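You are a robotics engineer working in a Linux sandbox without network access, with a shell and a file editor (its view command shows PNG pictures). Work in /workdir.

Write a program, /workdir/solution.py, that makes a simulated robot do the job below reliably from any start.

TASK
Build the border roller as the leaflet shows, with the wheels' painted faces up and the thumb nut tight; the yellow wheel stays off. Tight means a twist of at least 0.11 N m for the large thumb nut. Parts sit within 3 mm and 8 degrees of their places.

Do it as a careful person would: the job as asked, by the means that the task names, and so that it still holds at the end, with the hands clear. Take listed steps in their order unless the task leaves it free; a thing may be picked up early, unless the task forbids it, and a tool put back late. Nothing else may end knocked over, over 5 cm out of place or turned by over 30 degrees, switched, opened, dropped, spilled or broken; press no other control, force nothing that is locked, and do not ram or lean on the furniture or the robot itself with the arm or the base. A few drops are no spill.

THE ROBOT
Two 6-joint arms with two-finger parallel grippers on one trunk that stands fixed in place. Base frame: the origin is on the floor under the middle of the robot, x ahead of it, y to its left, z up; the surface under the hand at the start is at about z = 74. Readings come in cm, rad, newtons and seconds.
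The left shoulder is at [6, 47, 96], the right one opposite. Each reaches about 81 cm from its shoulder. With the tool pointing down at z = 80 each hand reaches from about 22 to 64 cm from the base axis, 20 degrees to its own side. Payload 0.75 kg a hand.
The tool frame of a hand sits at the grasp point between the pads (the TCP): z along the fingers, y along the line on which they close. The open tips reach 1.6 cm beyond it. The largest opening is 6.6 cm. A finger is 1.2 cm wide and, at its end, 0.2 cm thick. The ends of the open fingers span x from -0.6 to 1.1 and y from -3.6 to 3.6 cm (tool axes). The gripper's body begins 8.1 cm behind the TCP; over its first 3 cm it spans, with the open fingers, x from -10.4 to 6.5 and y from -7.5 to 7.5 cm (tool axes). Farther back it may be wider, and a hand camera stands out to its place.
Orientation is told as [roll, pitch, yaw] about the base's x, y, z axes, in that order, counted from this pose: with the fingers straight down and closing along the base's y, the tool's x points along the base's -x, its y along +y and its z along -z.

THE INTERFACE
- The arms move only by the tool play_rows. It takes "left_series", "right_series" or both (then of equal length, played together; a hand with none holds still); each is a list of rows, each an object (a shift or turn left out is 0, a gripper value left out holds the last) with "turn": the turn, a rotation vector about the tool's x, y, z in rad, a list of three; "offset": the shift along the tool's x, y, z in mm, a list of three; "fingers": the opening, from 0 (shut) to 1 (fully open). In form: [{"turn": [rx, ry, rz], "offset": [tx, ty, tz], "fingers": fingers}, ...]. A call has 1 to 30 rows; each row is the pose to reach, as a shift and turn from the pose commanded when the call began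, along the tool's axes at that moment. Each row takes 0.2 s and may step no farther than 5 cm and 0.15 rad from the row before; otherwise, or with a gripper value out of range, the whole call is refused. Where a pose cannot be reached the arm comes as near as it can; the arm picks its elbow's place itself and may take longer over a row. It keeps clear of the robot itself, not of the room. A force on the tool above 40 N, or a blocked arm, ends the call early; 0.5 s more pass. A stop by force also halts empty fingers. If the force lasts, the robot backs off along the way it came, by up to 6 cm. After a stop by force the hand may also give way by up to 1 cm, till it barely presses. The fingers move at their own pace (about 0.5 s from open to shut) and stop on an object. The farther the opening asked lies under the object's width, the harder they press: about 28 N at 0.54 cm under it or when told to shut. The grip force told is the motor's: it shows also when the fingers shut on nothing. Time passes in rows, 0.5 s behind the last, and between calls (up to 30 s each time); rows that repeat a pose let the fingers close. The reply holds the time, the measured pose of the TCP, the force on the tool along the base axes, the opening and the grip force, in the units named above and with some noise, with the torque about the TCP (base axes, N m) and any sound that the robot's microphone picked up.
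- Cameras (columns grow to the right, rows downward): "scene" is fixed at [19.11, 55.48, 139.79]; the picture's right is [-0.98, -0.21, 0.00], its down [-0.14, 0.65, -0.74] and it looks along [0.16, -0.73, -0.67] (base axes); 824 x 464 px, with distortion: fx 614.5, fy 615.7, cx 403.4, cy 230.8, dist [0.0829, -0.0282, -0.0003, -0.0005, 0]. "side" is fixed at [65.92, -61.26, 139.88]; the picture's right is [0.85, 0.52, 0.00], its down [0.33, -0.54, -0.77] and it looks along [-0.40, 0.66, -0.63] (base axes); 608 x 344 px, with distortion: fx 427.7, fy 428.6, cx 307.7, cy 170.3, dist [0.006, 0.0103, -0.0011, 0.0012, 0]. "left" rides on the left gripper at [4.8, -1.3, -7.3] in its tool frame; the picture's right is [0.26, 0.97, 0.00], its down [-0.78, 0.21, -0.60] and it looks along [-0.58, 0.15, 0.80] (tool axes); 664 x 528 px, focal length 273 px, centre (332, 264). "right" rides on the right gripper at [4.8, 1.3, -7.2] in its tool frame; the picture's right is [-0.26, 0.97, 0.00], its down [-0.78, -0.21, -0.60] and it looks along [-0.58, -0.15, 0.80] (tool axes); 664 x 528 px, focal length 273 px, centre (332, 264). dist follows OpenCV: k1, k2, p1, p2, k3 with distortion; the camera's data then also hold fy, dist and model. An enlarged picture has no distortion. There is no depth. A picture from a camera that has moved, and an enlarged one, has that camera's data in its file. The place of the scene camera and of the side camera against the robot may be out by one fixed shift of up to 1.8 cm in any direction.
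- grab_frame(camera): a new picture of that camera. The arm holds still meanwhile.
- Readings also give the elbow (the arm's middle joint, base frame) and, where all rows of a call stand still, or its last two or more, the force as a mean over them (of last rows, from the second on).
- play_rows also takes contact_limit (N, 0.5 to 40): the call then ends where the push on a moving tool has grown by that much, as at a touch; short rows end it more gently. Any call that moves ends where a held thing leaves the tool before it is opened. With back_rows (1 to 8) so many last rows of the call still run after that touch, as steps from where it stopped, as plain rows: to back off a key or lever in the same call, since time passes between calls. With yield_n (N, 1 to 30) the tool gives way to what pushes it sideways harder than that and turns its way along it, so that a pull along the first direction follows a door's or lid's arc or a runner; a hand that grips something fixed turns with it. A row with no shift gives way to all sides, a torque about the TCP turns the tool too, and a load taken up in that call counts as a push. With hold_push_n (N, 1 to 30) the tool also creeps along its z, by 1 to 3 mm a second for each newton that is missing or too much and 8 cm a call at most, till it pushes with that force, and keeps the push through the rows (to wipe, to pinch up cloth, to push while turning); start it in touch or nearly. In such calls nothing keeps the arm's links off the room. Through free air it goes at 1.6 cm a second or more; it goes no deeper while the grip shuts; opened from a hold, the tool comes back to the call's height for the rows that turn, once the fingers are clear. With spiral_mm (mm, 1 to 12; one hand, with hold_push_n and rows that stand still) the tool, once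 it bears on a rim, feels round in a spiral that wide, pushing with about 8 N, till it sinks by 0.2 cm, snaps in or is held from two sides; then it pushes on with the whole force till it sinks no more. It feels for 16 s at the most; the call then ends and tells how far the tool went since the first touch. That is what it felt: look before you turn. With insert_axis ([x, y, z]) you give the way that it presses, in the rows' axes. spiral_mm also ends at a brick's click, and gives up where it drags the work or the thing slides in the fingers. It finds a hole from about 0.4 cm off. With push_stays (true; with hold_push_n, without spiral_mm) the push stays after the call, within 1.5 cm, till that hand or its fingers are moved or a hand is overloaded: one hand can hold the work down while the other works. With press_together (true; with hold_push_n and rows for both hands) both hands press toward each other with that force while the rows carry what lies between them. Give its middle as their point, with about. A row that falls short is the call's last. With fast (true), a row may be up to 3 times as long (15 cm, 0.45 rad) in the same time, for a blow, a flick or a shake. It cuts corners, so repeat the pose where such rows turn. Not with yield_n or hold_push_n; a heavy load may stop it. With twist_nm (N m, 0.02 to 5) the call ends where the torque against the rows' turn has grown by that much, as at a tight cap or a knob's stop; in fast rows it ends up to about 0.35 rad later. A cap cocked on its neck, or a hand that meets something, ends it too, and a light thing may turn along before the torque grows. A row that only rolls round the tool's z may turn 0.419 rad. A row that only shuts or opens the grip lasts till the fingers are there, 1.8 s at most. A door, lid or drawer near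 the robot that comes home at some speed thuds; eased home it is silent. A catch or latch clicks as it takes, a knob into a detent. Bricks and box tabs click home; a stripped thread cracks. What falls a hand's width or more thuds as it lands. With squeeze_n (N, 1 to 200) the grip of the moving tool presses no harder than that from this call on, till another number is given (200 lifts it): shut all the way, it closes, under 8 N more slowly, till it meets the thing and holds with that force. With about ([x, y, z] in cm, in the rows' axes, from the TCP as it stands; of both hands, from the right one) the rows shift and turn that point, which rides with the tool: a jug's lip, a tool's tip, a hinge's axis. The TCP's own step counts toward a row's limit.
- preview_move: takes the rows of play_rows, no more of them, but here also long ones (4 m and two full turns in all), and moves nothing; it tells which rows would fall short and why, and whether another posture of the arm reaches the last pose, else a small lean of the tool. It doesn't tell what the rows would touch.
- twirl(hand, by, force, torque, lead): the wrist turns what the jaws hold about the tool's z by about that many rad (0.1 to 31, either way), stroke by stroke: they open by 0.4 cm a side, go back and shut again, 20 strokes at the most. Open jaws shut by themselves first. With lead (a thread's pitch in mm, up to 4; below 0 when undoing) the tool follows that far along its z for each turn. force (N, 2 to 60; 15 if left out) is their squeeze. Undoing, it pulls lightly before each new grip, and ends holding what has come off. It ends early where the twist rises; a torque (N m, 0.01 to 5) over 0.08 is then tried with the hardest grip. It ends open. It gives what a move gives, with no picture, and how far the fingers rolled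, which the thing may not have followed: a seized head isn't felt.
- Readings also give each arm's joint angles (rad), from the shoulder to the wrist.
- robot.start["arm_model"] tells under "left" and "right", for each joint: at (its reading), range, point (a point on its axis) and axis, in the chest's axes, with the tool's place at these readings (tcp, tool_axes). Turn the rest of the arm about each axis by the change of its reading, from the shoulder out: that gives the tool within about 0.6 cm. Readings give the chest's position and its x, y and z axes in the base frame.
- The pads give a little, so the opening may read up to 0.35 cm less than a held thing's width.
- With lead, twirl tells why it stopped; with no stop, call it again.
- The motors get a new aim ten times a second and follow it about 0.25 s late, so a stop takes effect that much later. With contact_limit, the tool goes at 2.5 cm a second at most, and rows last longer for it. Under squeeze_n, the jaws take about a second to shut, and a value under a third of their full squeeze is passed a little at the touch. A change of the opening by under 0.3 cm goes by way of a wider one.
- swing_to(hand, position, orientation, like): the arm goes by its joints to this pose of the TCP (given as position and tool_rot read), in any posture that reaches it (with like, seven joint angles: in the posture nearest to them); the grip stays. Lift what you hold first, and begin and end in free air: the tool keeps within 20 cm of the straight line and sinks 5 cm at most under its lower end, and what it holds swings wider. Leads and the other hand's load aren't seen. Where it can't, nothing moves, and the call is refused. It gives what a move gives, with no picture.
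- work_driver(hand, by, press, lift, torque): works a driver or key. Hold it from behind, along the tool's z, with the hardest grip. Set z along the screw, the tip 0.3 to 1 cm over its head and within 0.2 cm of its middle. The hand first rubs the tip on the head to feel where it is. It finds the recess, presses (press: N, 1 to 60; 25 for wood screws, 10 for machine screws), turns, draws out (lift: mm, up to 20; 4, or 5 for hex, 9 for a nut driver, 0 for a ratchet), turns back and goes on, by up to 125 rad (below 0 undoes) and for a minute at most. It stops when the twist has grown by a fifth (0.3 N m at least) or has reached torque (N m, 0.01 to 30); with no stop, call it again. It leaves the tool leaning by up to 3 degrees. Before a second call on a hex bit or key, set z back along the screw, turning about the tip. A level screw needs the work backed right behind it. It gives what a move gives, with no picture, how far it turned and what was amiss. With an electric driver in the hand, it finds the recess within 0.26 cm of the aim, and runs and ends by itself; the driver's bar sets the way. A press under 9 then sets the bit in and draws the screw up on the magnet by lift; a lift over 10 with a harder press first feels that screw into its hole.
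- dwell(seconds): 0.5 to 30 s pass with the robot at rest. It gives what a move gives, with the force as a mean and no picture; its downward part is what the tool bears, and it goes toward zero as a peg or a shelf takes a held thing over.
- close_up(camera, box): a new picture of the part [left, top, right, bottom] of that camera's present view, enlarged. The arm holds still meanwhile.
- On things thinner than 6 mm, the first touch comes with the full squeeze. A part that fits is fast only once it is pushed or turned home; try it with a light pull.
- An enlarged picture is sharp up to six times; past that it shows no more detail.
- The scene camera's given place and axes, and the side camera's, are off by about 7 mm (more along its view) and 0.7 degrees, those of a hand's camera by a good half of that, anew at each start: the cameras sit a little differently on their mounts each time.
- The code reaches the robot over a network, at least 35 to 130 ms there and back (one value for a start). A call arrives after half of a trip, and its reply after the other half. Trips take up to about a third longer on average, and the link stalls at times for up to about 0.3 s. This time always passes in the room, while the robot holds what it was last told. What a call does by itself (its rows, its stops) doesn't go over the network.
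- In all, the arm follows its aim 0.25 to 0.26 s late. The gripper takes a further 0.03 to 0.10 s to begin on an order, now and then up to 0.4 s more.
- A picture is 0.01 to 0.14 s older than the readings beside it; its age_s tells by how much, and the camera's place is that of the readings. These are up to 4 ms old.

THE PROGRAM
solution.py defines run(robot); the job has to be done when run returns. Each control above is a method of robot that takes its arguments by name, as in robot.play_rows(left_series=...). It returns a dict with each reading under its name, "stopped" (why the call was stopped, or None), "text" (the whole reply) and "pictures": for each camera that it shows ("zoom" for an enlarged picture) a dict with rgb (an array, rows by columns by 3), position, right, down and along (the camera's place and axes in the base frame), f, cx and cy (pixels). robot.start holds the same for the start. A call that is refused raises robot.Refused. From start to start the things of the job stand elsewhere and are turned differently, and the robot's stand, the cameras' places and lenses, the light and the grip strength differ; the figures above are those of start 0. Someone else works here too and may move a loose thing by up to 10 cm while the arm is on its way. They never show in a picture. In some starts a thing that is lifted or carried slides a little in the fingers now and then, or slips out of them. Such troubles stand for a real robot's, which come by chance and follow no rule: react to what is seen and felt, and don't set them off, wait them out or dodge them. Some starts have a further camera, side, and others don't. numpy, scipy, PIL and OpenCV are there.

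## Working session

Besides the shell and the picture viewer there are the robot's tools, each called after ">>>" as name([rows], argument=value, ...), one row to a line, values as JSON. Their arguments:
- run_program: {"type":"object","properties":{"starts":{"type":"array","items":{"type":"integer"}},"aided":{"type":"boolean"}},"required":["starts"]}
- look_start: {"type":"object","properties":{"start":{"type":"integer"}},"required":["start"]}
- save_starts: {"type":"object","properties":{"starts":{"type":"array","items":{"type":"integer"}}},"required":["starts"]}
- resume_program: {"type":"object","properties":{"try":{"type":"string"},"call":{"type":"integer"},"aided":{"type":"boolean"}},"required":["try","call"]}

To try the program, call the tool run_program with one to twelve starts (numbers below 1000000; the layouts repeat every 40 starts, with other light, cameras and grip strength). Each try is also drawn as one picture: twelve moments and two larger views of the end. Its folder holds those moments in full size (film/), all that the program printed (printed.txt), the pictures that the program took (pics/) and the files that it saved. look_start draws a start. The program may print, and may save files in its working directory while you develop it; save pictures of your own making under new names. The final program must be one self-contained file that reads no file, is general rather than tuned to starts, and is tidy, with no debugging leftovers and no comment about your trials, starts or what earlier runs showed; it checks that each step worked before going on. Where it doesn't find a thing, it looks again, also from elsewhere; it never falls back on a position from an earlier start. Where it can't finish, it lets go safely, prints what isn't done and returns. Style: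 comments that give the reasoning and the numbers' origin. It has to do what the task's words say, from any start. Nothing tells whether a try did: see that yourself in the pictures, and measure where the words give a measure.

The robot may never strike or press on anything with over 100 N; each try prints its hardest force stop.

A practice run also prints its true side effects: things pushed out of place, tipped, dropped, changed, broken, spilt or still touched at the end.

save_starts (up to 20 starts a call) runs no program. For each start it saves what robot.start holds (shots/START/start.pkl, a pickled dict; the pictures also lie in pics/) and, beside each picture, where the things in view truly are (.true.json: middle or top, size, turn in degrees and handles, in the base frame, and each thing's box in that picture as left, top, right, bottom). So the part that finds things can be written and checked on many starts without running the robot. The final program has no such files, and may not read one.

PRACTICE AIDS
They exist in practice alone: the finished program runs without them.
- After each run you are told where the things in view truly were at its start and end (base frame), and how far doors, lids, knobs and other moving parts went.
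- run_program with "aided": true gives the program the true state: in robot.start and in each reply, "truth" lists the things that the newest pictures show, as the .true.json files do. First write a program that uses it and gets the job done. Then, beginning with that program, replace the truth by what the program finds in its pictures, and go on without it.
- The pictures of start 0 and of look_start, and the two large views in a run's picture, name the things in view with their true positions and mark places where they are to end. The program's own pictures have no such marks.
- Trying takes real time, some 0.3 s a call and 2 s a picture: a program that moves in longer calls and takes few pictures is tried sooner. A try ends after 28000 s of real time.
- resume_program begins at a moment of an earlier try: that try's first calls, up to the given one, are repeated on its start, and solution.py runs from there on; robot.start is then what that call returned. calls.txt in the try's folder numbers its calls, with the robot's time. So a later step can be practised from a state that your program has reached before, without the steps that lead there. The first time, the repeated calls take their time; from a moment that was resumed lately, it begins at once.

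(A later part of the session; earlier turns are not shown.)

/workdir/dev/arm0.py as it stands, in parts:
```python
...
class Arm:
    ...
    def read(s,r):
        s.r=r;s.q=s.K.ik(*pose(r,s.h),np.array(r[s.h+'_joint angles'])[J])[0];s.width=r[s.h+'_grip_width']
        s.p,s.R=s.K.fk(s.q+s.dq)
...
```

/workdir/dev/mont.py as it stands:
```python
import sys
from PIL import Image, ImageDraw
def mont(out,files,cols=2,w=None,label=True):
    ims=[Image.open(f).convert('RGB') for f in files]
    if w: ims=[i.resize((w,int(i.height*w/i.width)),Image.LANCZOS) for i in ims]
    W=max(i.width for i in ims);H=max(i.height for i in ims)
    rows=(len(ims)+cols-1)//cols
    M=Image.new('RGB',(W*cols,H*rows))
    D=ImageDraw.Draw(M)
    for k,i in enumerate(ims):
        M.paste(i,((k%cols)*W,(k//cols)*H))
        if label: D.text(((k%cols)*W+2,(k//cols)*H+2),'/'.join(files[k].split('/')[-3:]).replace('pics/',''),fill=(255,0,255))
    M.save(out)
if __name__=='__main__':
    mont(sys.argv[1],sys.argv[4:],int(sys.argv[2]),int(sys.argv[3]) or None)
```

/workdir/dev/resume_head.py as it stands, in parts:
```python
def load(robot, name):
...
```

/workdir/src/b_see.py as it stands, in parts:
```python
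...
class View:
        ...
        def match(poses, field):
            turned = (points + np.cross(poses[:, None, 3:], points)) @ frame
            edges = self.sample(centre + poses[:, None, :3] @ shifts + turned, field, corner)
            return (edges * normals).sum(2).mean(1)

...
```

```bash
cd /workdir; grep -v errors runs/021_start30/dev.txt | cut -c1-230 | head -130 | tail -75
```

```text
[255]   on? spacer [-2.57 -0.12  6.  ] 0.54 None
[314] survey [('green', [34.5, -15.6]), ('red', [25.1, 13.1]), ('yellow', [50.4, -7.5]), ('spacer', [23.3, -23.4]), ('nut', [26.5, 3.4]), ('handle', [28.4, -2.0])] 48.0 0.9012373 0.36 [54.5, -26.4, 26.4, 20.0]
[332]   on? spacer [-2.36 -0.04  6.  ] 0.55 None
[332] THREAD cost 24 -15.0
[332] PICK spacer [ 23.31 -23.38] right 45.0 -28.0
[340]   find spacer [0.15 1.28] 0.74 spacer
[342]   find spacer [0.06 0.14] 0.71 spacer
[345]   closing [ 0.54 -1.72 -0.75]
[346]   grip 1.84
[348]   in hand [ 0.98 -1.05 -0.64] [-0.32  0.97 -0.16] 0.79 at [0.04 0.06 0.94] w 1.84
[352]   work [-2.09  0.37] 0.88
[352]   tip [-0.05  0.43] 0.73
[354]   in hand [-3.11 -0.13  5.13] [-0.87  6.63  0.13] 0.47 at [-0.27  0.04  1.45] w 1.75
[354] SETBACK the part does not sit well in the fingers
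[361]   set down [-0.2   0.56  2.35]
[419] survey [('green', [34.5, -15.5]), ('red', [25.2, 13.1]), ('yellow', [50.4, -7.5]), ('spacer', [23.4, -23.3]), ('nut', [26.5, 3.4]), ('handle', [28.4, -1.8])] 48.0 0.85642105 0.35 [54.5, -26.4, 26.4, 20.0]
[439]   on? spacer [-2.6  -1.92  6.  ] 0.57 None
[493] survey [('green', [34.5, -15.5]), ('red', [25.2, 13.0]), ('yellow', [50.4, -7.5]), ('spacer', [23.4, -23.3]), ('nut', [26.5, 3.4]), ('handle', [28.4, -2.0])] 48.0 0.90527 0.36 [54.5, -26.4, 26.4, 20.0]
[519]   on? spacer [-2.71  0.32  6.  ] 0.57 None
[519] THREAD cost 24 -15.0
[519] PICK spacer [ 23.36 -23.28] right 45.0 -28.0
[527]   find spacer [0.25 1.51] 0.71 spacer
[529]   find spacer [0.42 9.83] 0.11 spacer
[529] SETBACK the spacer part is not where it was
[594] survey [('green', [34.5, -15.5]), ('red', [25.1, 13.0]), ('yellow', [50.4, -7.5]), ('spacer', [24.7, -13.8]), ('nut', [26.5, 3.4]), ('handle', [28.4, -2.0])] 48.0 0.8897572 0.36 [54.5, -26.4, 26.4, 20.0]
[622]   on? spacer [-2.28  0.36  6.  ] 0.54 None
[675] survey [('green', [34.5, -15.5]), ('red', [25.2, 13.0]), ('yellow', [50.4, -7.5]), ('spacer', [24.7, -13.8]), ('nut', [26.6, 3.4]), ('handle', [28.4, -2.0])] 48.0 0.85341346 0.37 [54.5, -26.4, 26.4, 20.0]
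[711]   on? spacer [-2.28 -0.    6.  ] 0.57 None
[711] THREAD cost 7 45.0
[711] PICK spacer [ 24.73 -13.8 ] right -0.0 -0.0
[715]   find spacer [0.94 0.74] 0.64 spacer
[717]   find spacer [-0.58  0.28] 0.65 spacer
[720]   closing [-0.9  -0.56 -0.09]
[722]   grip 1.84
[724]   in hand [ 0.06  1.25 -1.22] [0.27 0.07 0.  ] 0.79 at [-0.06  0.05  0.85] w 1.84
[727]   work [-2.1   0.32] 0.88
[727]   tip [0.01 0.63] 0.71
[728]   in hand [-2.18  0.    0.24] [-0.12  1.47  0.02] 0.84 at [-0.28  0.05  0.87] w 1.76
[732]   aimed [ 0.82 -1.12  0.58]
[733]     depth 0.5 [-1.01  1.35  0.6 ] [1.3, -0.1, 3.6]
[734]     depth 1.0 [0.53 1.93 1.4 ] [1.3, 3.0, 4.6]
[734]   in hand [ 0.17 -0.03 -0.22] [ 0.03 -2.63 -0.01] 0.74 at [-0.26  0.05  0.85] w 1.76
[734]     sunk 8.4
[736]     down [-0.04  1.05  1.75]
[737]     down [0.35 0.74 1.56]
[738]     down [0.51 1.8  1.17]
[744]   on? spacer [0.45 1.49 2.73] 0.86 spacer
[744] THREAD cost 0 45.0
[744] PICK green [ 34.5  -15.53] right 45.0 0.0
[746]   find green [-0.38  0.42] 0.89 green
[748]   find green [-0.36  0.82] 0.9 green
[751]   closing [-0.29  0.37 -0.89]
[752]   grip 5.08
[754]   in hand [-0.03  0.97 -0.99] [-0.05 -0.16  0.  ] 0.86 at [0.11 0.04 0.13] w 5.08
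[758]   work [0.66 1.29] 0.86
[758]   tip [0.45 0.62] 0.77
[759]   in hand [ 0.02  0.02 -0.02] [-0.07 -0.02  0.  ] 0.87 at [0.11 0.05 0.13] w 5.08
[762]   aimed [0.16 1.25 1.81]
[763]     depth 0.5 [ 0.1  -0.01  0.93] [0.9, 3.4, 3.7]
[765]     depth 1.0 [-0.13 -0.93  1.74] [1.0, 3.0, 3.7]
[765]   in hand [0. 0. 0.] [ 0.01  0.01 -0.  ] 0.87 at [0.11 0.05 0.13] w 5.08
[765]     sunk 8.3
[766]     down [-0.74 -0.58  1.94]
[767]     down [0.76 1.3  3.53]
[768]     down [-0.67 -0.74  0.87]
[774]   on? green [ 0.03 -0.8   0.34] 0.83 green
[774] SETBACK the spacer part is not to be seen
[829] survey [('red', [25.1, 13.0]), ('yellow', [50.4, -7.5]), ('nut', [26.5, 3.4]), ('handle', [28.4, -1.8])] 48.0 0.90813375 0.37 [54.5, -26.4, 26.4, 20.0]
[865]   on? spacer [-1.89 -0.05  6.  ] 0.55 None
[928] survey [('red', [25.2, 13.0]), ('yellow', [50.4, -7.5]), ('nut', [26.5, 3.4]), ('handle', [28.4, -1.8])] 48.0 0.9324825 0.37 [54.5, -26.4, 26.4, 20.0]
[963]   on? spacer [-1.41 -0.05  6.  ] 0.52 None
[963] SETBACK the spacer part is not to be seen
[1018] survey [('red', [25.1, 13.0]), ('yellow', [50.4, -7.5]), ('nut', [26.5, 3.4]), ('handle', [28.4, -1.8])] 48.0 0.8758585 0.37 [54.5, -26.4, 26.4, 20.0]
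[1054]   on? spacer [-1.5  -0.27  6.  ] 0.5 None
[1108] survey [('red', [25.1, 13.0]), ('yellow', [50.4, -7.5]), ('nut', [26.5, 3.4]), ('handle', [28.4, -1.8])] 48.0 0.93258417 0.37 [54.5, -26.4, 26.4, 20.0]
```

```bash
cd /workdir; grep -v errors runs/021_start1/dev.txt | cut -c1-330
```

```text
[58] survey [('blue', [26.8, 11.6]), ('green', [43.3, -19.4]), ('red', [43.6, 12.2]), ('yellow', [46.0, -6.9]), ('spacer', [36.6, 22.5]), ('spacer', [41.9, 22.5]), ('spacer', [45.4, 0.9]), ('nut', [19.9, -10.5]), ('handle', [36.8, -1.0])] -168.0 0.844504 0.38 [50.0, -25.8, 26.8, 18.6]
[58] SHIFT to [26.  2.] 90.0 cost 38
[58] PICK handle [36.8 -1. ] right 15.0 10.0
[75]   work [3.61 3.6 ] 0.53
[76]   work [0.24 0.49] 0.53
[80]   closing [ 0.66 -0.41 -1.13]
[81]   grip 0.65
[90]   set down [-1.18  0.17  0.57]
[93] THREAD cost 1 -0.0
[93] PICK spacer [41.86 22.54] left -30.0 0.0
[100]   find spacer [-0.75  0.81] 0.6 spacer
[102]   find spacer [-0.62 -0.59] 0.67 spacer
[106]   closing [-1.19  2.37 -1.92]
[107]   grip 1.81
[109] STOPPED stopped in row 7 (left hand): the held thing left the tool; the commanded pose is now the measured one [41.6  22.86 86.98] 0.01 [1.7, -1.9, 4.4]
[109] SETBACK the left arm was stopped: stopped in row 7 (left hand): the held thing left the tool; the commanded pose is now the measured one
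[164] survey [('blue', [26.8, 11.6]), ('green', [43.3, -19.3]), ('red', [43.5, 12.2]), ('yellow', [46.0, -6.9]), ('spacer', [36.6, 22.5]), ('spacer', [45.4, 1.0]), ('spacer', [50.5, -3.5]), ('nut', [19.9, -10.3]), ('handle', [25.8, 1.8])] -78.0 0.85030156 0.42 [50.0, -25.8, 26.8, 18.6]
[164] THREAD cost 1 -0.0
[164] PICK spacer [36.57 22.48] left -45.0 0.0
[185]   find spacer [0.05 0.42] 0.69 spacer
[187]   find spacer [-0.24 -0.52] 0.77 spacer
[191]   closing [-0.4  -2.72 -0.57]
[192]   grip 1.86
[194]   in hand [ 0.01 -1.89 -0.68] [ 0.4  -0.23  0.  ] 0.85 at [0.23 0.04 0.83] w 1.86
[199]   work [0.84 0.63] 0.7
[199]   tip [ 0.24 -0.07] 0.79
[200]   in hand [-0.06  0.02  0.07] [ 0.07 -0.44  0.  ] 0.86 at [0.23 0.04 0.84] w 1.86
[204]   aimed [ 0.28 -0.68  1.76]
[205]     depth 0.5 [-0.95 -1.39  1.28] [1.3, -1.7, 3.5]
[206]     depth 1.0 [-1.   -1.93  0.59] [-0.1, 0.0, 3.3]
[206]   in hand [ 0.17 -0.01 -0.33] [0.25 1.76 0.  ] 0.76 at [0.24 0.04 0.81] w 1.86
[206]     sunk 9.1
[208]     down [-0.8  -1.94  0.64]
[209]     down [-0.53 -1.86  1.25]
[211]     down [ 0.9  -0.74  0.38]
[217]   on? spacer [ 1.34 -0.28 -0.41] 0.66 spacer
[217] THREAD cost 7 -120.0
[217] PICK blue [26.85 11.59] left -90.0 15.0
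[221]   find blue [0.65 0.38] 0.9 blue
[224]   find blue [-0.32 -0.29] 0.9 blue
[228]   closing [ 0.33  0.04 -0.1 ]
[229]   grip 5.0
[231]   in hand [-0.3   0.92 -0.96] [ 0.05  0.16 -0.01] 0.88 at [-0.13  0.04  0.35] w 5.0
[235]   work [ 2.01 -1.32] 0.72
[235]   tip [ 0.35 -0.07] 0.77
[236]   in hand [-0.22 -0.07  0.17] [-0.01 -0.02  0.  ] 0.89 at [-0.15  0.03  0.36] w 5.01
[240]   aimed [ 1.08 -0.31  0.12]
[241]     depth 0.5 [-1.24 -0.51  0.47] [0.7, -1.8, 2.9]
[242]     depth 1.0 [ 0.34 -0.15 -0.98] [1.3, -3.4, 3.3]
[242]   in hand [-0.    0.    0.01] [ 0.06 -0.07 -0.02] 0.89 at [-0.15  0.03  0.36] w 5.01
[242]     sunk 11.0
[244]     down [-1.48 -0.5   1.18]
[245]     down [-0.19 -0.33  1.68]
[247]     down [ 0.7  -0.32  0.88]
[253]   on? blue [ 0.64 -1.02  0.52] 0.87 blue
[253] THREAD cost 6 -105.0
[253] PICK spacer [45.35  0.98] left -45.0 15.0
[258]   find spacer [0.6  0.08] 0.7 spacer
[261]   find spacer [-0.07  0.12] 0.68 spacer
[264]   closing [-2.1   2.27 -1.54]
[266]   grip 0.0
[266] SETBACK the fingers did not close on the part
[332] survey [('green', [43.2, -19.3]), ('red', [43.5, 12.2]), ('yellow', [45.9, -6.9]), ('spacer', [51.5, -4.2]), ('spacer', [49.6, -2.5]), ('nut', [19.9, -10.5]), ('handle', [26.4, 1.6])] -81.0 0.9129016 0.43 [50.0, -25.8, 26.8, 18.6]
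[332] THREAD cost 31 -15.0
[332] PICK spacer [49.56 -2.47] right -180.0 -28.0
[364]   find spacer [ 0.26 -0.14] 0.63 spacer
[366]   find spacer [ 0.28 -0.11] 0.55 spacer
[369]   closing [ 2.32 -2.19  1.18]
[371]   grip 1.78
[373]   in hand [ 0.61  3.11 -1.75] [-0.43  0.43 -0.22] 0.85 at [-0.18  0.12  1.02] w 1.78
[383]   work [-2.95  3.98] 0.87
[383]   tip [-0.5   0.59] 0.73
[385]   in hand [-2.83  0.31  5.29] [0.14 9.67 1.08] 0.49 at [-0.46  0.15  1.55] w 1.78
[385] SETBACK the part does not sit well in the fingers
[397]   set down [1.2  1.8  2.54]
[460] survey [('green', [43.3, -19.3]), ('red', [43.6, 12.2]), ('yellow', [46.0, -6.9]), ('spacer', [51.4, -4.3]), ('spacer', [49.7, -2.3]), ('nut', [19.9, -10.4]), ('handle', [26.6, 1.6])] -81.0 0.8671402 0.43 [50.0, -25.8, 26.8, 18.6]
[460] THREAD cost 29 150.0
[460] PICK spacer [49.72 -2.28] right -0.0 25.0
[497]   find spacer [-0.56  0.67] 0.67 spacer
[500]   find spacer [0.08 0.06] 0.73 spacer
[504]   closing [-1.01 -1.54 -0.09]
[505]   grip 0.0
[505] SETBACK the fingers did not close on the part
[568] survey [('green', [43.3, -19.3]), ('red', [43.5, 12.2]), ('yellow', [46.0, -6.9]), ('spacer', [52.6, -6.7]), ('spacer', [56.9, -0.4]), ('nut', [19.9, -10.4]), ('handle', [26.4, 1.8])] -81.0 0.87978077 0.42 [50.0, -25.8, 26.8, 18.6]
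[568] TROUBLE the spacer part cannot be brought to the axle
```

```bash
cd /workdir; cat dev/pic.py; python3 dev/pic.py 021_start1 255 268; python3 dev/pic.py 021_start1 360 400;  python3 dev/pic.py 021_start1 495 510; grep -v errors runs/021_start30/dev.txt | cut -c1-230 | head -56
```

```text
"""pic.py RUN T0 T1 : the pictures taken between these times"""
import sys,glob
run,t0,t1=sys.argv[1],float(sys.argv[2]),float(sys.argv[3])
pics=sorted((p for p in glob.glob(f'/workdir/runs/{run}/pics/*.png') if '/000_' not in p),key=lambda p:int(p.split('/')[-1].split('_')[0]))
T=[float(w[1]) for w in (l.split() for l in open(f'/workdir/runs/{run}/calls.txt')) if w[0].isdigit() and w[3] in('close_up','grab_frame')]
if len(T)!=len(pics): print('count differs',len(T),len(pics),file=sys.stderr)
print(*[p for p,t in zip(pics,T) if t0<=t<=t1])
/workdir/runs/021_start1/pics/194_zoom.png /workdir/runs/021_start1/pics/197_zoom.png
/workdir/runs/021_start1/pics/247_zoom.png /workdir/runs/021_start1/pics/249_zoom.png /workdir/runs/021_start1/pics/256_zoom.png /workdir/runs/021_start1/pics/261_zoom.png /workdir/runs/021_start1/pics/264_zoom.png
/workdir/runs/021_start1/pics/314_zoom.png /workdir/runs/021_start1/pics/317_zoom.png
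[56] survey [('blue', [47.1, 16.3]), ('green', [34.5, -15.5]), ('red', [25.2, 13.0]), ('yellow', [50.5, -7.4]), ('spacer', [23.3, -23.4]), ('spacer', [42.1, -1.9]), ('spacer', [34.3, -2.1]), ('nut', [26.5, 3.4]), ('handle', [48.4,
[56] SHIFT to [28. -2.] -120.0 cost 61
[56] PICK handle [48.4  3.8] left -30.0 15.0
[73]   work [ 1.32 -1.69] 0.55
[74]   work [0.32 0.07] 0.57
[78]   closing [0.4  0.07 0.02]
[79]   grip 0.69
[89]   set down [0.76 1.07 0.9 ]
[92] THREAD cost 2 105.0
[92] PICK spacer [42.06 -1.89] right 75.0 10.0
[100]   find spacer [-0.   -0.34] 0.73 spacer
[102]   find spacer [-0.34  0.76] 0.84 spacer
[105]   closing [-0.43 -3.05 -1.68]
[106]   grip 1.78
[108]   in hand [-2.16  0.38  0.45] [ 1.78  1.29 -0.26] 0.84 at [-0.43  0.01  0.96] w 1.78
[112]   work [0.2  1.82] 0.7
[112]   tip [-0.03  0.15] 0.75
[114]   in hand [ 0.52 -0.03  1.86] [-1.37 -0.74  0.2 ] 0.86 at [-0.37  0.01  1.15] w 1.78
[117]   aimed [-0.19 -0.25 -1.06]
[118]     depth 0.5 [-0.43  0.36  1.57] [2.5, 2.7, 5.2]
[119]     depth 1.0 [-0.54  0.07  1.79] [3.0, 2.8, 4.7]
[119]   in hand [-0.11 -0.01  0.09] [-0.22  0.14  0.04] 0.74 at [-0.39  0.01  1.16] w 1.78
[119]     sunk 8.3
[121]     down [-0.02 -0.33  1.35]
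[122]     down [ 0.14 -0.65  2.58]
[123]     down [ 0.05 -1.75  1.64]
[129]   on? spacer [ 0.6  -2.01  5.38] 0.73 spacer
[129] THREAD cost 0 -0.0
[129] PICK blue [47.06 16.33] left -30.0 0.0
[136]   find blue [0.46 0.47] 0.91 blue
[138]   find blue [0.48 0.02] 0.9 blue
[141]   closing [-1.26  1.41 -1.28]
[142]   grip 4.93
[144]   in hand [-0.7   1.39 -1.85] [ 0.04 -0.53  0.  ] 0.89 at [-0.13  0.06 -0.01] w 4.93
[148]   work [ 0.48 -2.53] 0.7
[148]   tip [ 0.17 -0.04] 0.8
[150]   in hand [-0.01 -0.02  0.  ] [-0.01 -0.11  0.  ] 0.89 at [-0.14  0.06 -0.01] w 4.93
[153]   aimed [-1.64  1.01 -2.38]
[154]     depth 0.5 [-0.18  1.34  0.  ] [-7.0, 16.2, 0.4]
[155]     depth 1.0 [-0.57  0.03 -0.06] [-2.9, 8.7, 2.0]
[155]   in hand [ 0.01 -0.   -0.01] [-0.01  0.01 -0.  ] 0.89 at [-0.13  0.06 -0.01] w 4.93
[155]     sunk 10.0
[156]     down [ 0.19 -0.18  2.29]
[158]     down [0.29 0.33 3.09]
[160]     down [ 0.82 -0.78  3.67]
[165]   on? blue [ 0.7  -1.09  0.55] 0.86 blue
[165] THREAD cost 12 105.0
[165] PICK spacer [34.29 -2.08] right 150.0 15.0
[173]   find spacer [ 0.58 -0.45] 0.78 spacer
[176]   find spacer [-0.34  0.86] 0.77 spacer
[179]   closing [1.75 1.96 3.54]
[180]   grip 1.73
[182] STOPPED stopped in row 7 (right hand): the held thing left the tool; the commanded pose is now the measured one [34.8  -1.95 88.2 ] 0.0 [-1.8, -2.1, 0.7]
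[182] SETBACK the right arm was stopped: stopped in row 7 (right hand): the held thing left the tool; the commanded pose is now the measured one
[240] survey [('green', [34.5, -15.5]), ('red', [25.2, 13.0]), ('yellow', [50.4, -7.5]), ('spacer', [23.3, -23.4]), ('nut', [26.6, 3.4]), ('handle', [28.4, -2.0])] 48.0 0.90489423 0.31 [54.5, -26.4, 26.4, 20.0]
[255]   on? spacer [-2.57 -0.12  6.  ] 0.54 None
```

```bash
cd /workdir; python3 dev/mont.py dev/m.png 5 380 $(python3 dev/pic.py 021_start1 255 268) $(python3 dev/pic.py 021_start1 360 400) $(python3 dev/pic.py 021_start1 495 510) $(python3 dev/pic.py 021_start30 338 356)
```

```text
(no output)
```

View /workdir/dev/m.png

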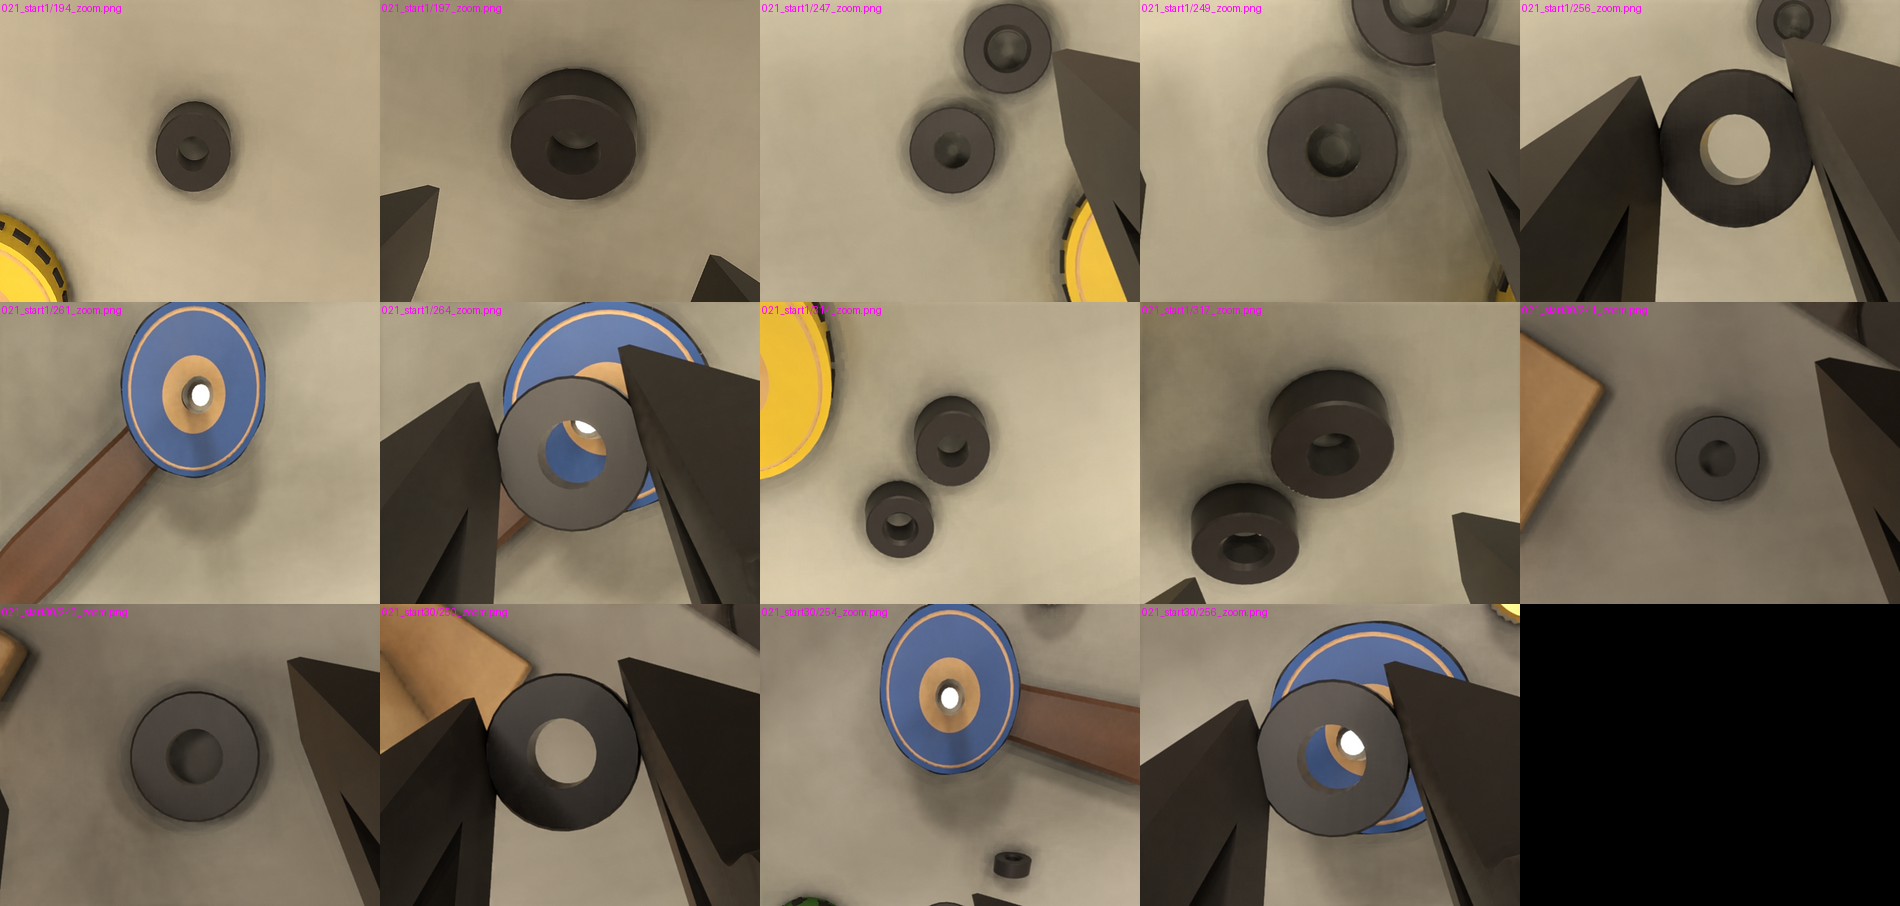

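```bash
cd /workdir; cat > dev/gstat.py <<'E'
import glob,re,sys,numpy as np
def nums(s): return np.array(re.findall(r'-?\d+\.?\d*',s),float)
rows=[]
for f in sorted(glob.glob('runs/0[12]*/dev.txt')):
    if f.split('/')[1][:3]<sys.argv[1]: continue
    L=open(f).read().split('\n')
    for i,l in enumerate(L):
        m=re.match(r'\[(\d+)\] PICK (\w+) \[(.*)\] (\w+) (\S+) (\S+)',l)
        if not m: continue
        if len(sys.argv)>2 and m[2] not in sys.argv[2:]: continue
        blk=[]
        for k in L[i+1:i+9]:
            if 'PICK' in k: break
            blk.append(k)
        c=[k for k in blk if 'closing' in k];g=[k for k in blk if ' grip ' in k]
        if not c or not g: continue
        c=nums(c[0].split('closing')[1]);yaw=np.radians(float(m[5]))
        al=c[0]*np.cos(yaw)+c[1]*np.sin(yaw);ac=-c[0]*np.sin(yaw)+c[1]*np.cos(yaw)
        nx=blk[blk.index(g[0])+1] if blk.index(g[0])+1<len(blk) else ''
        w=float(g[0].split()[-1])
        rows.append((m[2],float(m[6]),f.split('/')[1],m[4][0],al,ac,c[2],w,nx[:95]))
for r in sorted(rows,key=lambda r:(r[0],r[1],r[7])): print(f'{r[0][:3]} {r[1]:4.0f} {r[2]:12} {r[3]} along {r[4]:5.1f} across {r[5]:5.1f} z {r[6]:5.1f} w {r[7]:.2f}',re.sub(r'\s+',' ',r[8]))
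E
python3 dev/gstat.py 017 spacer
```

```text
spa  -28 021_start1   r along  -2.3 across   2.2 z   1.2 w 1.78 [373] in hand [ 0.61 3.11 -1.75] [-0.43 0.43 -0.22] 0.85 at [-0.18 0.12 1.02] w 1.78
spa  -28 021_start30  r along  -0.8 across  -1.6 z  -0.8 w 1.84 [348] in hand [ 0.98 -1.05 -0.64] [-0.32 0.97 -0.16] 0.79 at [0.04 0.06 0.94] w 1.84
spa  -20 021_start3   r along   0.5 across  -1.0 z   0.0 w 1.75 [253] in hand [ 0.4 -0.53 -0.18] [-0.3 0.06 -0.11] 0.82 at [0.11 0.04 1.1 ] w 1.75
spa  -10 021_start21  r along   1.6 across  -3.6 z   3.3 w 1.74 [285] in hand [ 0.6 -3.7 -0.66] [0.22 2.34 0.05] 0.85 at [0.22 0.05 1.32] w 1.74
spa  -10 021_start3   r along   0.2 across   0.7 z   1.2 w 1.90 [178] in hand [-0.77 1.95 0.22] [-0.26 0.47 -0.04] 0.88 at [0.08 0.02 1.14] w 1.9
spa    0 021_start38  r along   0.5 across  -2.1 z  -0.9 w 1.76 [258] in hand [-0.79 -2.17 -0.21] [1.13 0.23 0.01] 0.82 at [0.03 0.04 0.83] w 1.76
spa    0 021_start2   r along   1.1 across   0.3 z   1.1 w 1.78 [168] in hand [0.03 0.24 0.31] [0.76 0. 0. ] 0.81 at [0.12 0. 1.03] w 1.78
spa    0 021_start1   l along  -2.2 across   1.5 z  -1.9 w 1.81 [109] STOPPED stopped in row 7 (left hand): the held thing left the tool; the commanded pose is
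spa    0 021_start3   l along   2.5 across   0.7 z   1.8 w 1.84 [107] in hand [-1.34 1.59 0.7 ] [-0.01 1.31 0.02] 0.82 at [0.21 0.04 1.2 ] w 1.84
spa   -0 021_start30  r along  -0.9 across  -0.6 z  -0.1 w 1.84 [724] in hand [ 0.06 1.25 -1.22] [0.27 0.07 0. ] 0.79 at [-0.06 0.05 0.85] w 1.84
spa    0 021_start1   l along   1.6 across  -2.2 z  -0.6 w 1.86 [194] in hand [ 0.01 -1.89 -0.68] [ 0.4 -0.23 0. ] 0.85 at [0.23 0.04 0.83] w 1.86
spa   -0 021_start2   l along   2.1 across  -2.1 z   1.3 w 1.86 [237] in hand [-0.55 -2.41 0.21] [1.13 1.63 0.02] 0.84 at [0.26 0.08 1.1 ] w 1.86
spa    0 021_start5   l along   2.9 across   1.3 z   2.4 w 1.86 [290] in hand [-1.02 3.04 -1. ] [ 0.93 -2.21 0.03] 0.78 at [0.37 0.12 1.06] w 1.86
spa    0 021_start9   l along   1.4 across  -0.0 z   0.7 w 1.86 [112] in hand [-0.06 1.06 0.4 ] [0.7 0.53 0. ] 0.85 at [0.1 0.08 1.01] w 1.86
spa    0 021_start5   l along   1.4 across   1.4 z   0.5 w 1.87 [390] in hand [-1.26 3.01 -0.88] [ 1.01 -0.68 0. ] 0.82 at [0.24 0.1 0.93] w 1.79
spa    0 021_start9   l along   3.1 across   1.1 z   0.8 w 1.87 [187] in hand [-1.01 2.3 0.12] [ 0.62 0.11 -0. ] 0.79 at [0.34 0.08 1.06] w 1.87
spa    0 021_start21  r along   0.4 across  -1.0 z   0.3 w 1.88 [131] in hand [-0.23 -0.61 0.01] [0.44 2.1 0.03] 0.83 at [0.06 0.04 0.92] w 1.88
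spa    0 021_start2   l along  -1.2 across   0.4 z  -0.6 w 1.90 [99] in hand [-0.36 0.25 0.39] [0.92 0.94 0.02] 0.83 at [-0.09 0.09 0.92] w 1.9
spa    0 021_start5   r along  -0.1 across   0.7 z   0.8 w 1.90 [191] in hand [ 0.64 1.7 -0.66] [0.23 0.82 0.01] 0.81 at [0.03 0.07 0.93] w 1.9
spa   10 021_start38  l along  -0.9 across  -0.1 z   0.3 w 1.75 [330] in hand [-0.7 0.42 1.01] [ 0.69 -0.9 -0.11] 0.83 at [-0.22 0.02 1.14] w 1.75
spa   10 021_start21  r along  -1.0 across   0.7 z  -0.9 w 1.77 [204] in hand [-0.91 1.3 1.02] [0.48 3.28 0.02] 0.84 at [-0.25 0.06 1.06] w 1.77
spa   10 021_start30  r along  -3.1 across  -0.4 z  -1.7 w 1.78 [108] in hand [-2.16 0.38 0.45] [ 1.78 1.29 -0.26] 0.84 at [-0.43 0.01 0.96] w 1.78
spa   10 021_start5   l along  -3.3 across  -0.6 z  -1.3 w 1.83 [102] in hand [-1.43 -1.34 1.11] [0.15 2.32 0.03] 0.81 at [-0.49 0.14 1.06] w 1.83
spa   10 021_start38  r along   1.1 across  -0.2 z  -0.1 w 1.85 [181] in hand [-0.42 0.2 0.12] [ 0.39 1.26 -0.06] 0.85 at [0.07 0.04 0.99] w 1.85
spa   15 021_start1   l along  -3.1 across   0.1 z  -1.5 w 0.00 [266] SETBACK the fingers did not close on the part
spa   15 021_start30  r along  -0.5 across  -2.6 z   3.5 w 1.73 [182] STOPPED stopped in row 7 (right hand): the held thing left the tool; the commanded pose i
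spa   20 021_start9   l along   0.6 across  -0.7 z   0.6 w 1.79 [366] in hand [-1.74 0.62 1.71] [ 1.19 -1.41 -0.42] 0.8 at [0.02 0.13 1.31] w 1.79
spa   25 021_start1   r along  -1.0 across  -1.5 z  -0.1 w 0.00 [505] SETBACK the fingers did not close on the part
spa   35 021_start5   r along  -0.1 across   0.5 z   1.3 w 1.77 [272] set down [0.8 0.63 2.74]
```

```bash
cd /workdir; grep -h -A0 "moved" runs/021_start{2,3,5,21}/dev.txt | head -60 | tr '\n' ' ' | sed 's/   moved//g'; echo; grep -B8 -A2 "sit well" runs/021_start5/dev.txt | cut -c1-200; grep -B6 STOPPED runs/021_start9/dev.txt | cut -c1-200; grep -B3 -A3 "far end" runs/021_start2/dev.txt | cut -c1-200
```

```text
[412]  [-1.05  0.21 -0.3 ] -- [431]  [ 1.09 -2.56 -3.1 ] [432]  [ 0.16 -0.17 -0.87] -- [460]  [-0.24 -0.19 -1.51] -- [491]  [ 0.45 -0.39 -0.58] -- [505]  [ 0.46  0.77 -0.44] -- [540]  [ 0.2  -0.94 -0.21] -- [368]  [-0.03 -1.34 -1.12] [369]  [ 0.58  0.17 -0.52] -- [384]  [ 1.24 -0.1  -5.72] [385]  [ 0.14 -0.32 -2.75] [386]  [-0.26 -0.42 -1.36] -- [402]  [0.64 1.1  1.17] [403]  [-0.46 -0.41  0.48] -- [420]  [-0.73 -0.8  -0.94] -- [436]  [-0.27  0.34  0.88] -- [453]  [-0.14 -0.55 -0.85] -- [484]  [ 0.02  0.56 -1.73] [485]  [-0.99 -2.05 -1.29] [486]  [1.12 3.66 5.91] [487]  [-0.39  0.15 -0.45] -- [509]  [ 0.84 -0.03  1.27] -- [498]  [-1.02 -1.27 -1.5 ] [499]  [-0.06 -1.96 -1.37] [500]  [-0.16 -1.45  0.13] -- [516]  [ 0.68  0.02 -1.02] -- [530]  [-0.7  -0.44 -1.44] -- [625]  [ 0.12 -0.61 -0.43] -- [390]  [0.14 0.06 0.67] -- [407]  [-1.05 -1.66 -5.05] [408]  [ 0.44 -1.46 -4.53] [408]  [ 0.16 -0.26 -2.83] [409]  [-0.05  0.24 -0.28] -- [428]  [ 0.06 -0.42 -3.41] [428]  [-0.55 -1.72 -1.44] [429]  [ 0.06 -1.12  0.33] -- [445]  [-0.16 -0.38  0.03] -- [459]  [ 0.48 -0.16 -0.86] 
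[290]   in hand [-1.02  3.04 -1.  ] [ 0.93 -2.21  0.03] 0.78 at [0.37 0.12 1.06] w 1.86
[294]   work [0.56 0.33] 0.88
[294]   tip [0.12 0.04] 0.8
[295]   in hand [-0.    0.04 -0.05] [ 0.    0.69 -0.02] 0.82 at [0.37 0.13 1.06] w 1.86
[298]   aimed [0.02 0.51 0.24]
[300]     depth 0.5 [-0.29  0.63 -0.6 ] [0.4, -2.2, 4.3]
[301]     depth 1.0 [ 0.82  1.13 -0.41] [1.8, -3.2, 4.8]
[301]   in hand [-4.78  0.26  5.3 ] [-1.19  3.56  0.04] 0.33 at [-0.11  0.15  1.59] w 1.86
[301] SETBACK the part does not sit well in the fingers
[308]   set down [ 0.14 -0.19  1.79]
[365] survey [('red', [30.0, 12.7]), ('yellow', [45.6, -2.1]), ('spacer', [36.1, 4.4]), ('nut', [28.9, 3.4]), ('handle', [21.8, 4.4])] 78.0 0.8206908 0.28 [51.6, -20.4, 31.4, 18.2]
[209] THREAD cost 27 -45.0
[209] PICK green [ 53.55 -11.59] right 150.0 -28.0
[221]   find green [-1.59 -1.24] 0.84 green
[223]   find green [0.06 0.07] 0.84 green
[227]   closing [-0.58 -0.92 -2.35]
[228]   grip 4.93
[230] STOPPED stopped in row 7 (right hand): the held thing left the tool; the commanded pose is now the measured one [ 52.86 -11.45  87.77] 0.0 [-2.9, -3.7, -0.4]
--
[424] THREAD cost 2 30.0
[424] PICK nut [35.18 21.72] left -45.0 0.0
[428]   find nut [1.1  0.51] 0.78 nut
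[430]   find nut [-0.04  0.25] 0.77 nut
[434]   closing [ 0.24  0.75 -0.04]
[435]   grip 2.25
[438] STOPPED stopped in row 7 (left hand): the held thing left the tool; the commanded pose is now the measured one [35.35 21.84 89.4 ] 0.0 [-0.8, 0.6, 1.9]
--
[501] THREAD cost 3 60.0
[501] PICK nut [34.45 20.75] left -45.0 -10.0
[520]   find nut [0.57 0.38] 0.72 nut
[522]   find nut [-0.06  0.41] 0.68 nut
[526]   closing [-0.4   0.79 -0.34]
[527]   grip 2.18
[529] STOPPED stopped in row 7 (left hand): the held thing left the tool; the commanded pose is now the measured one [34.69 20.87 87.65] 0.0 [1.9, -1.8, 5.3]
[316] SCREW right [2367.44    1.2 ]
[316] HOLD left 36.0
[322]   way ................................###.............................................. -3.5000000000000004
[322] SETBACK the handle's far end is not where it was
[378] survey [('yellow', [45.4, -2.2]), ('handle', [26.2, 0.2])] 90.0 0.8528322 0.28 [49.3, -21.0, 31.4, 18.0]
[378]   errors [-0.    0.11 -0.33  0.5   1.25 -1.5 ] [0.11 2.07 2.19] [0.16 0.08 0.08]
[378]   errors [ 0.62  0.19 -0.13 -2.15  1.47  2.96] [ 0.83  4.16 -1.64] [-0.48  0.45  0.38]
```

```bash
cd /workdir; python3 - <<'E'
import pickle,numpy as np
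np.set_printoptions(precision=1,suppress=True,linewidth=200)
L,V,F=pickle.load(open('runs/021_start1/log.pkl','rb'))
for r in L:
    if 252<r[5]<267 or 98<r[5]<110:
        print(r[0][0],r[5],r[4],'dq',1000*(r[2]-r[1]),'lag',1000*(r[3]-r[2]),r[7])
E
```

```text
l 100.0 9 dq [ -57.2  663.  -261.2  -55.2 -405.7   13.7] lag [-5.  -7.8 -8.4 -1.4 -5.6  5.1] 3.6
l 102.2 6 dq [  -4.   172.9  102.     8.9 -263.     0.9] lag [-3.2 -3.7  0.7  0.1 -5.2 -5.5] 3.6
l 103.6 2 dq [  1.2  35.2  -0.3  -3.  -40.1  -3.3] lag [  4.7   1.7 -10.3  -4.2  -5.8  -2.4] 3.6
l 104.6 2 dq [  3.1  27.8  -0.6  -6.8 -24.9   8.7] lag [ 2.9  3.8 -9.5  1.5 -7.  -0.9] 3.6
l 105.7 2 dq [ -4.3  21.4   8.    5.5 -21.6  -9.3] lag [-0.5  1.6 -4.5  1.2 -2.4 -0.1] 3.6
l 107.1 3 dq [-1.4  0.5 -0.6  2.8  0.1 -2.4] lag [ 0.9  1.1 -3.9 -1.6 -2.5  2.2] 1.81
l 109.1 7 dq [   0.1 -226.9  -66.4   -2.5  297.4   -1.5] lag [  0.8 -56.  -36.6   0.3  56.2   4.9] 0.01
l 252.1 5 dq [ 151.   218.9 -419.8 -260.3  321.7  260.6] lag [  4.9  -6.1 -14.6  -1.5   7.2   9. ] 6.57
l 253.1 2 dq [ -2.7  10.6  16.    4.2 -27.1   3.9] lag [-0.3 -7.8  6.2  1.4 -6.1  4.8] 6.57
l 257.9 19 dq [-330.8   50.9  -93.   -25.7 -216.5  983.7] lag [ -0.7 -10.8  -6.9  -3.   -8.5   5.6] 3.59
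l 259.2 2 dq [ -1.9  31.4 -57.7  -4.3  33.3  -0.6] lag [ -1.   -6.7 -13.1   1.3   3.7  -6. ] 3.59
l 260.9 5 dq [  -1.4  124.1  115.1    2.8 -241.5    8.1] lag [  0.2 -10.6  -2.6  -0.6   0.5  -0.8] 3.59
l 262.3 2 dq [  4.   28.   -1.1  -6.2 -30.   -0.1] lag [  2.4 -12.6 -12.4   0.8   2.7 -10.3] 3.59
l 263.3 2 dq [ -2.    9.4  11.2   2.3 -18.4 -10.9] lag [ -1.8  -4.4 -11.5   2.9   4.   -2.9] 3.59
l 264.3 2 dq [ -0.2  15.3   3.5  -1.3 -13.4   6.3] lag [ -2.2  -1.5 -27.2   4.5   6.9   1.2] 3.59
l 265.8 3 dq [-0.3  2.3 -4.   1.5 -3.9  5.8] lag [ -1.9  -3.8 -23.2   2.9  10.8  -4.6] 0.0
```

```bash
cd /workdir; for f in runs/0{14,15,16,17,18,19,20,21}*/dev.txt; do awk -v f=$f '/PICK/{p=$0} /closing/{c=$0} / grip /{g=$0} /STOPPED.*left the tool/{print f; print "   ",p,c,g; print "   ",substr($0,1,32), substr($0,120,60); n=1} /survey/&&n{print "   ",substr($0,1,260); n=0}' $f; done 2>/dev/null; ls -d runs/0{17,18,19,20,21}* | wc -l
```

```text
runs/017_start27/dev.txt
    [310] PICK green [ 27.71 -17.38] right 90.0 0.0  
    [326] STOPPED stopped in row 7 (  27.53 -17.67  88.59] 0.0 [-2.6, -1.7, -0.4]
    [393] survey [('green', [27.2, -17.8]), ('red', [24.5, 13.0]), ('yellow', [45.7, -12.2]), ('spacer', [48.1, 2.0]), ('nut', [18.9, -10.1]), ('handle', [22.0, 1.8])] 45.0 0.8982817 0.39 [52.1, -30.4, 22.0, 18.6]
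runs/017_start4/dev.txt
    [58] PICK handle [ 48.4 -10.2] right 15.0 10.0  
    [84] STOPPED stopped in row 11 ( 37.38 -3.09 84.15] 0.01 [-1.0, -2.9, -0.2]
    [145] survey [('blue', [46.5, 11.3]), ('green', [36.0, -27.5]), ('red', [39.6, -0.8]), ('yellow', [56.0, -17.1]), ('spacer', [36.0, 4.5]), ('spacer', [49.5, -21.3]), ('spacer', [33.4, 14.9]), ('nut', [34.9, -19.3]), ('handle', [43.2, -6.2])] -144.0 0.8237514 0
runs/017_start4/dev.txt
    [409] PICK nut [ 34.85 -19.28] right 30.0 0.0  
    [421] STOPPED stopped in row 7 (  34.85 -19.37  88.87] 0.0 [1.4, 1.8, 4.9]
    [487] survey [('yellow', [56.0, -17.1]), ('nut', [34.6, -19.7]), ('handle', [30.4, 1.8])] -81.0 0.8962105 0.34 [60.0, -35.0, 17.4, 25.6]
runs/020_start36/dev.txt
    [56] PICK handle [35.6  5.4] left -90.0 0.0  
    [84] STOPPED stopped in row 9 (l .25  1.77 84.35] 0.0 [2.7, -5.4, 0.8]
    [140] survey [('blue', [46.3, 2.7]), ('green', [43.8, -16.1]), ('red', [48.4, 16.2]), ('yellow', [45.8, -6.6]), ('spacer', [19.8, -9.8]), ('spacer', [36.8, -17.8]), ('spacer', [18.7, 15.2]), ('nut', [20.7, -21.4]), ('handle', [28.2, 4.0])] -93.0 0.8024044 0.36
runs/020_start49/dev.txt
    [210] PICK green [ 53.45 -11.62] right 150.0 -28.0  
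    [236] STOPPED stopped in row 7 (  53.36 -11.29  87.79] 0.0 [-0.5, -0.2, 0.9]
    [296] survey [('green', [54.9, -11.8]), ('red', [59.9, 27.0]), ('yellow', [60.7, 2.4]), ('spacer', [62.1, 19.0]), ('nut', [35.2, 21.7]), ('handle', [34.0, 0.4])] 57.0 0.93615204 0.34 [66.1, -16.2, 36.2, 29.8]
runs/021_start1/dev.txt
    [93] PICK spacer [41.86 22.54] left -30.0 0.0 [106]   closing [-1.19  2.37 -1.92] [107]   grip 1.81
    [109] STOPPED stopped in row 7 ( 1.6  22.86 86.98] 0.01 [1.7, -1.9, 4.4]
    [164] survey [('blue', [26.8, 11.6]), ('green', [43.3, -19.3]), ('red', [43.5, 12.2]), ('yellow', [46.0, -6.9]), ('spacer', [36.6, 22.5]), ('spacer', [45.4, 1.0]), ('spacer', [50.5, -3.5]), ('nut', [19.9, -10.3]), ('handle', [25.8, 1.8])] -78.0 0.85030156 0.42
runs/021_start30/dev.txt
    [165] PICK spacer [34.29 -2.08] right 150.0 15.0 [179]   closing [1.75 1.96 3.54] [180]   grip 1.73
    [182] STOPPED stopped in row 7 ( 34.8  -1.95 88.2 ] 0.0 [-1.8, -2.1, 0.7]
    [240] survey [('green', [34.5, -15.5]), ('red', [25.2, 13.0]), ('yellow', [50.4, -7.5]), ('spacer', [23.3, -23.4]), ('nut', [26.6, 3.4]), ('handle', [28.4, -2.0])] 48.0 0.90489423 0.31 [54.5, -26.4, 26.4, 20.0]
runs/021_start9/dev.txt
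    [209] PICK green [ 53.55 -11.59] right 150.0 -28.0 [227]   closing [-0.58 -0.92 -2.35] [228]   grip 4.93
    [230] STOPPED stopped in row 7 (  52.86 -11.45  87.77] 0.0 [-2.9, -3.7, -0.4]
    [291] survey [('green', [52.4, -12.5]), ('red', [59.9, 27.0]), ('yellow', [60.7, 2.5]), ('spacer', [62.0, 19.1]), ('nut', [35.2, 21.7]), ('handle', [34.6, -0.4])] 63.0 0.92691797 0.37 [66.2, -16.2, 36.4, 30.0]
runs/021_start9/dev.txt
    [424] PICK nut [35.18 21.72] left -45.0 0.0 [434]   closing [ 0.24  0.75 -0.04] [435]   grip 2.25
    [438] STOPPED stopped in row 7 ( 5.35 21.84 89.4 ] 0.0 [-0.8, 0.6, 1.9]
    [501] survey [('yellow', [60.7, 2.5]), ('nut', [34.4, 20.7]), ('handle', [34.4, -0.8])] 63.0 0.8995112 0.37 [66.2, -16.2, 36.4, 30.0]
runs/021_start9/dev.txt
    [501] PICK nut [34.45 20.75] left -45.0 -10.0 [526]   closing [-0.4   0.79 -0.34] [527]   grip 2.18
    [529] STOPPED stopped in row 7 ( 4.69 20.87 87.65] 0.0 [1.9, -1.8, 5.3]
    [584] survey [('yellow', [60.7, 2.5]), ('nut', [34.2, 20.6]), ('handle', [34.4, -0.6])] 63.0 0.86860603 0.39 [66.2, -16.2, 36.4, 30.0]
28
```

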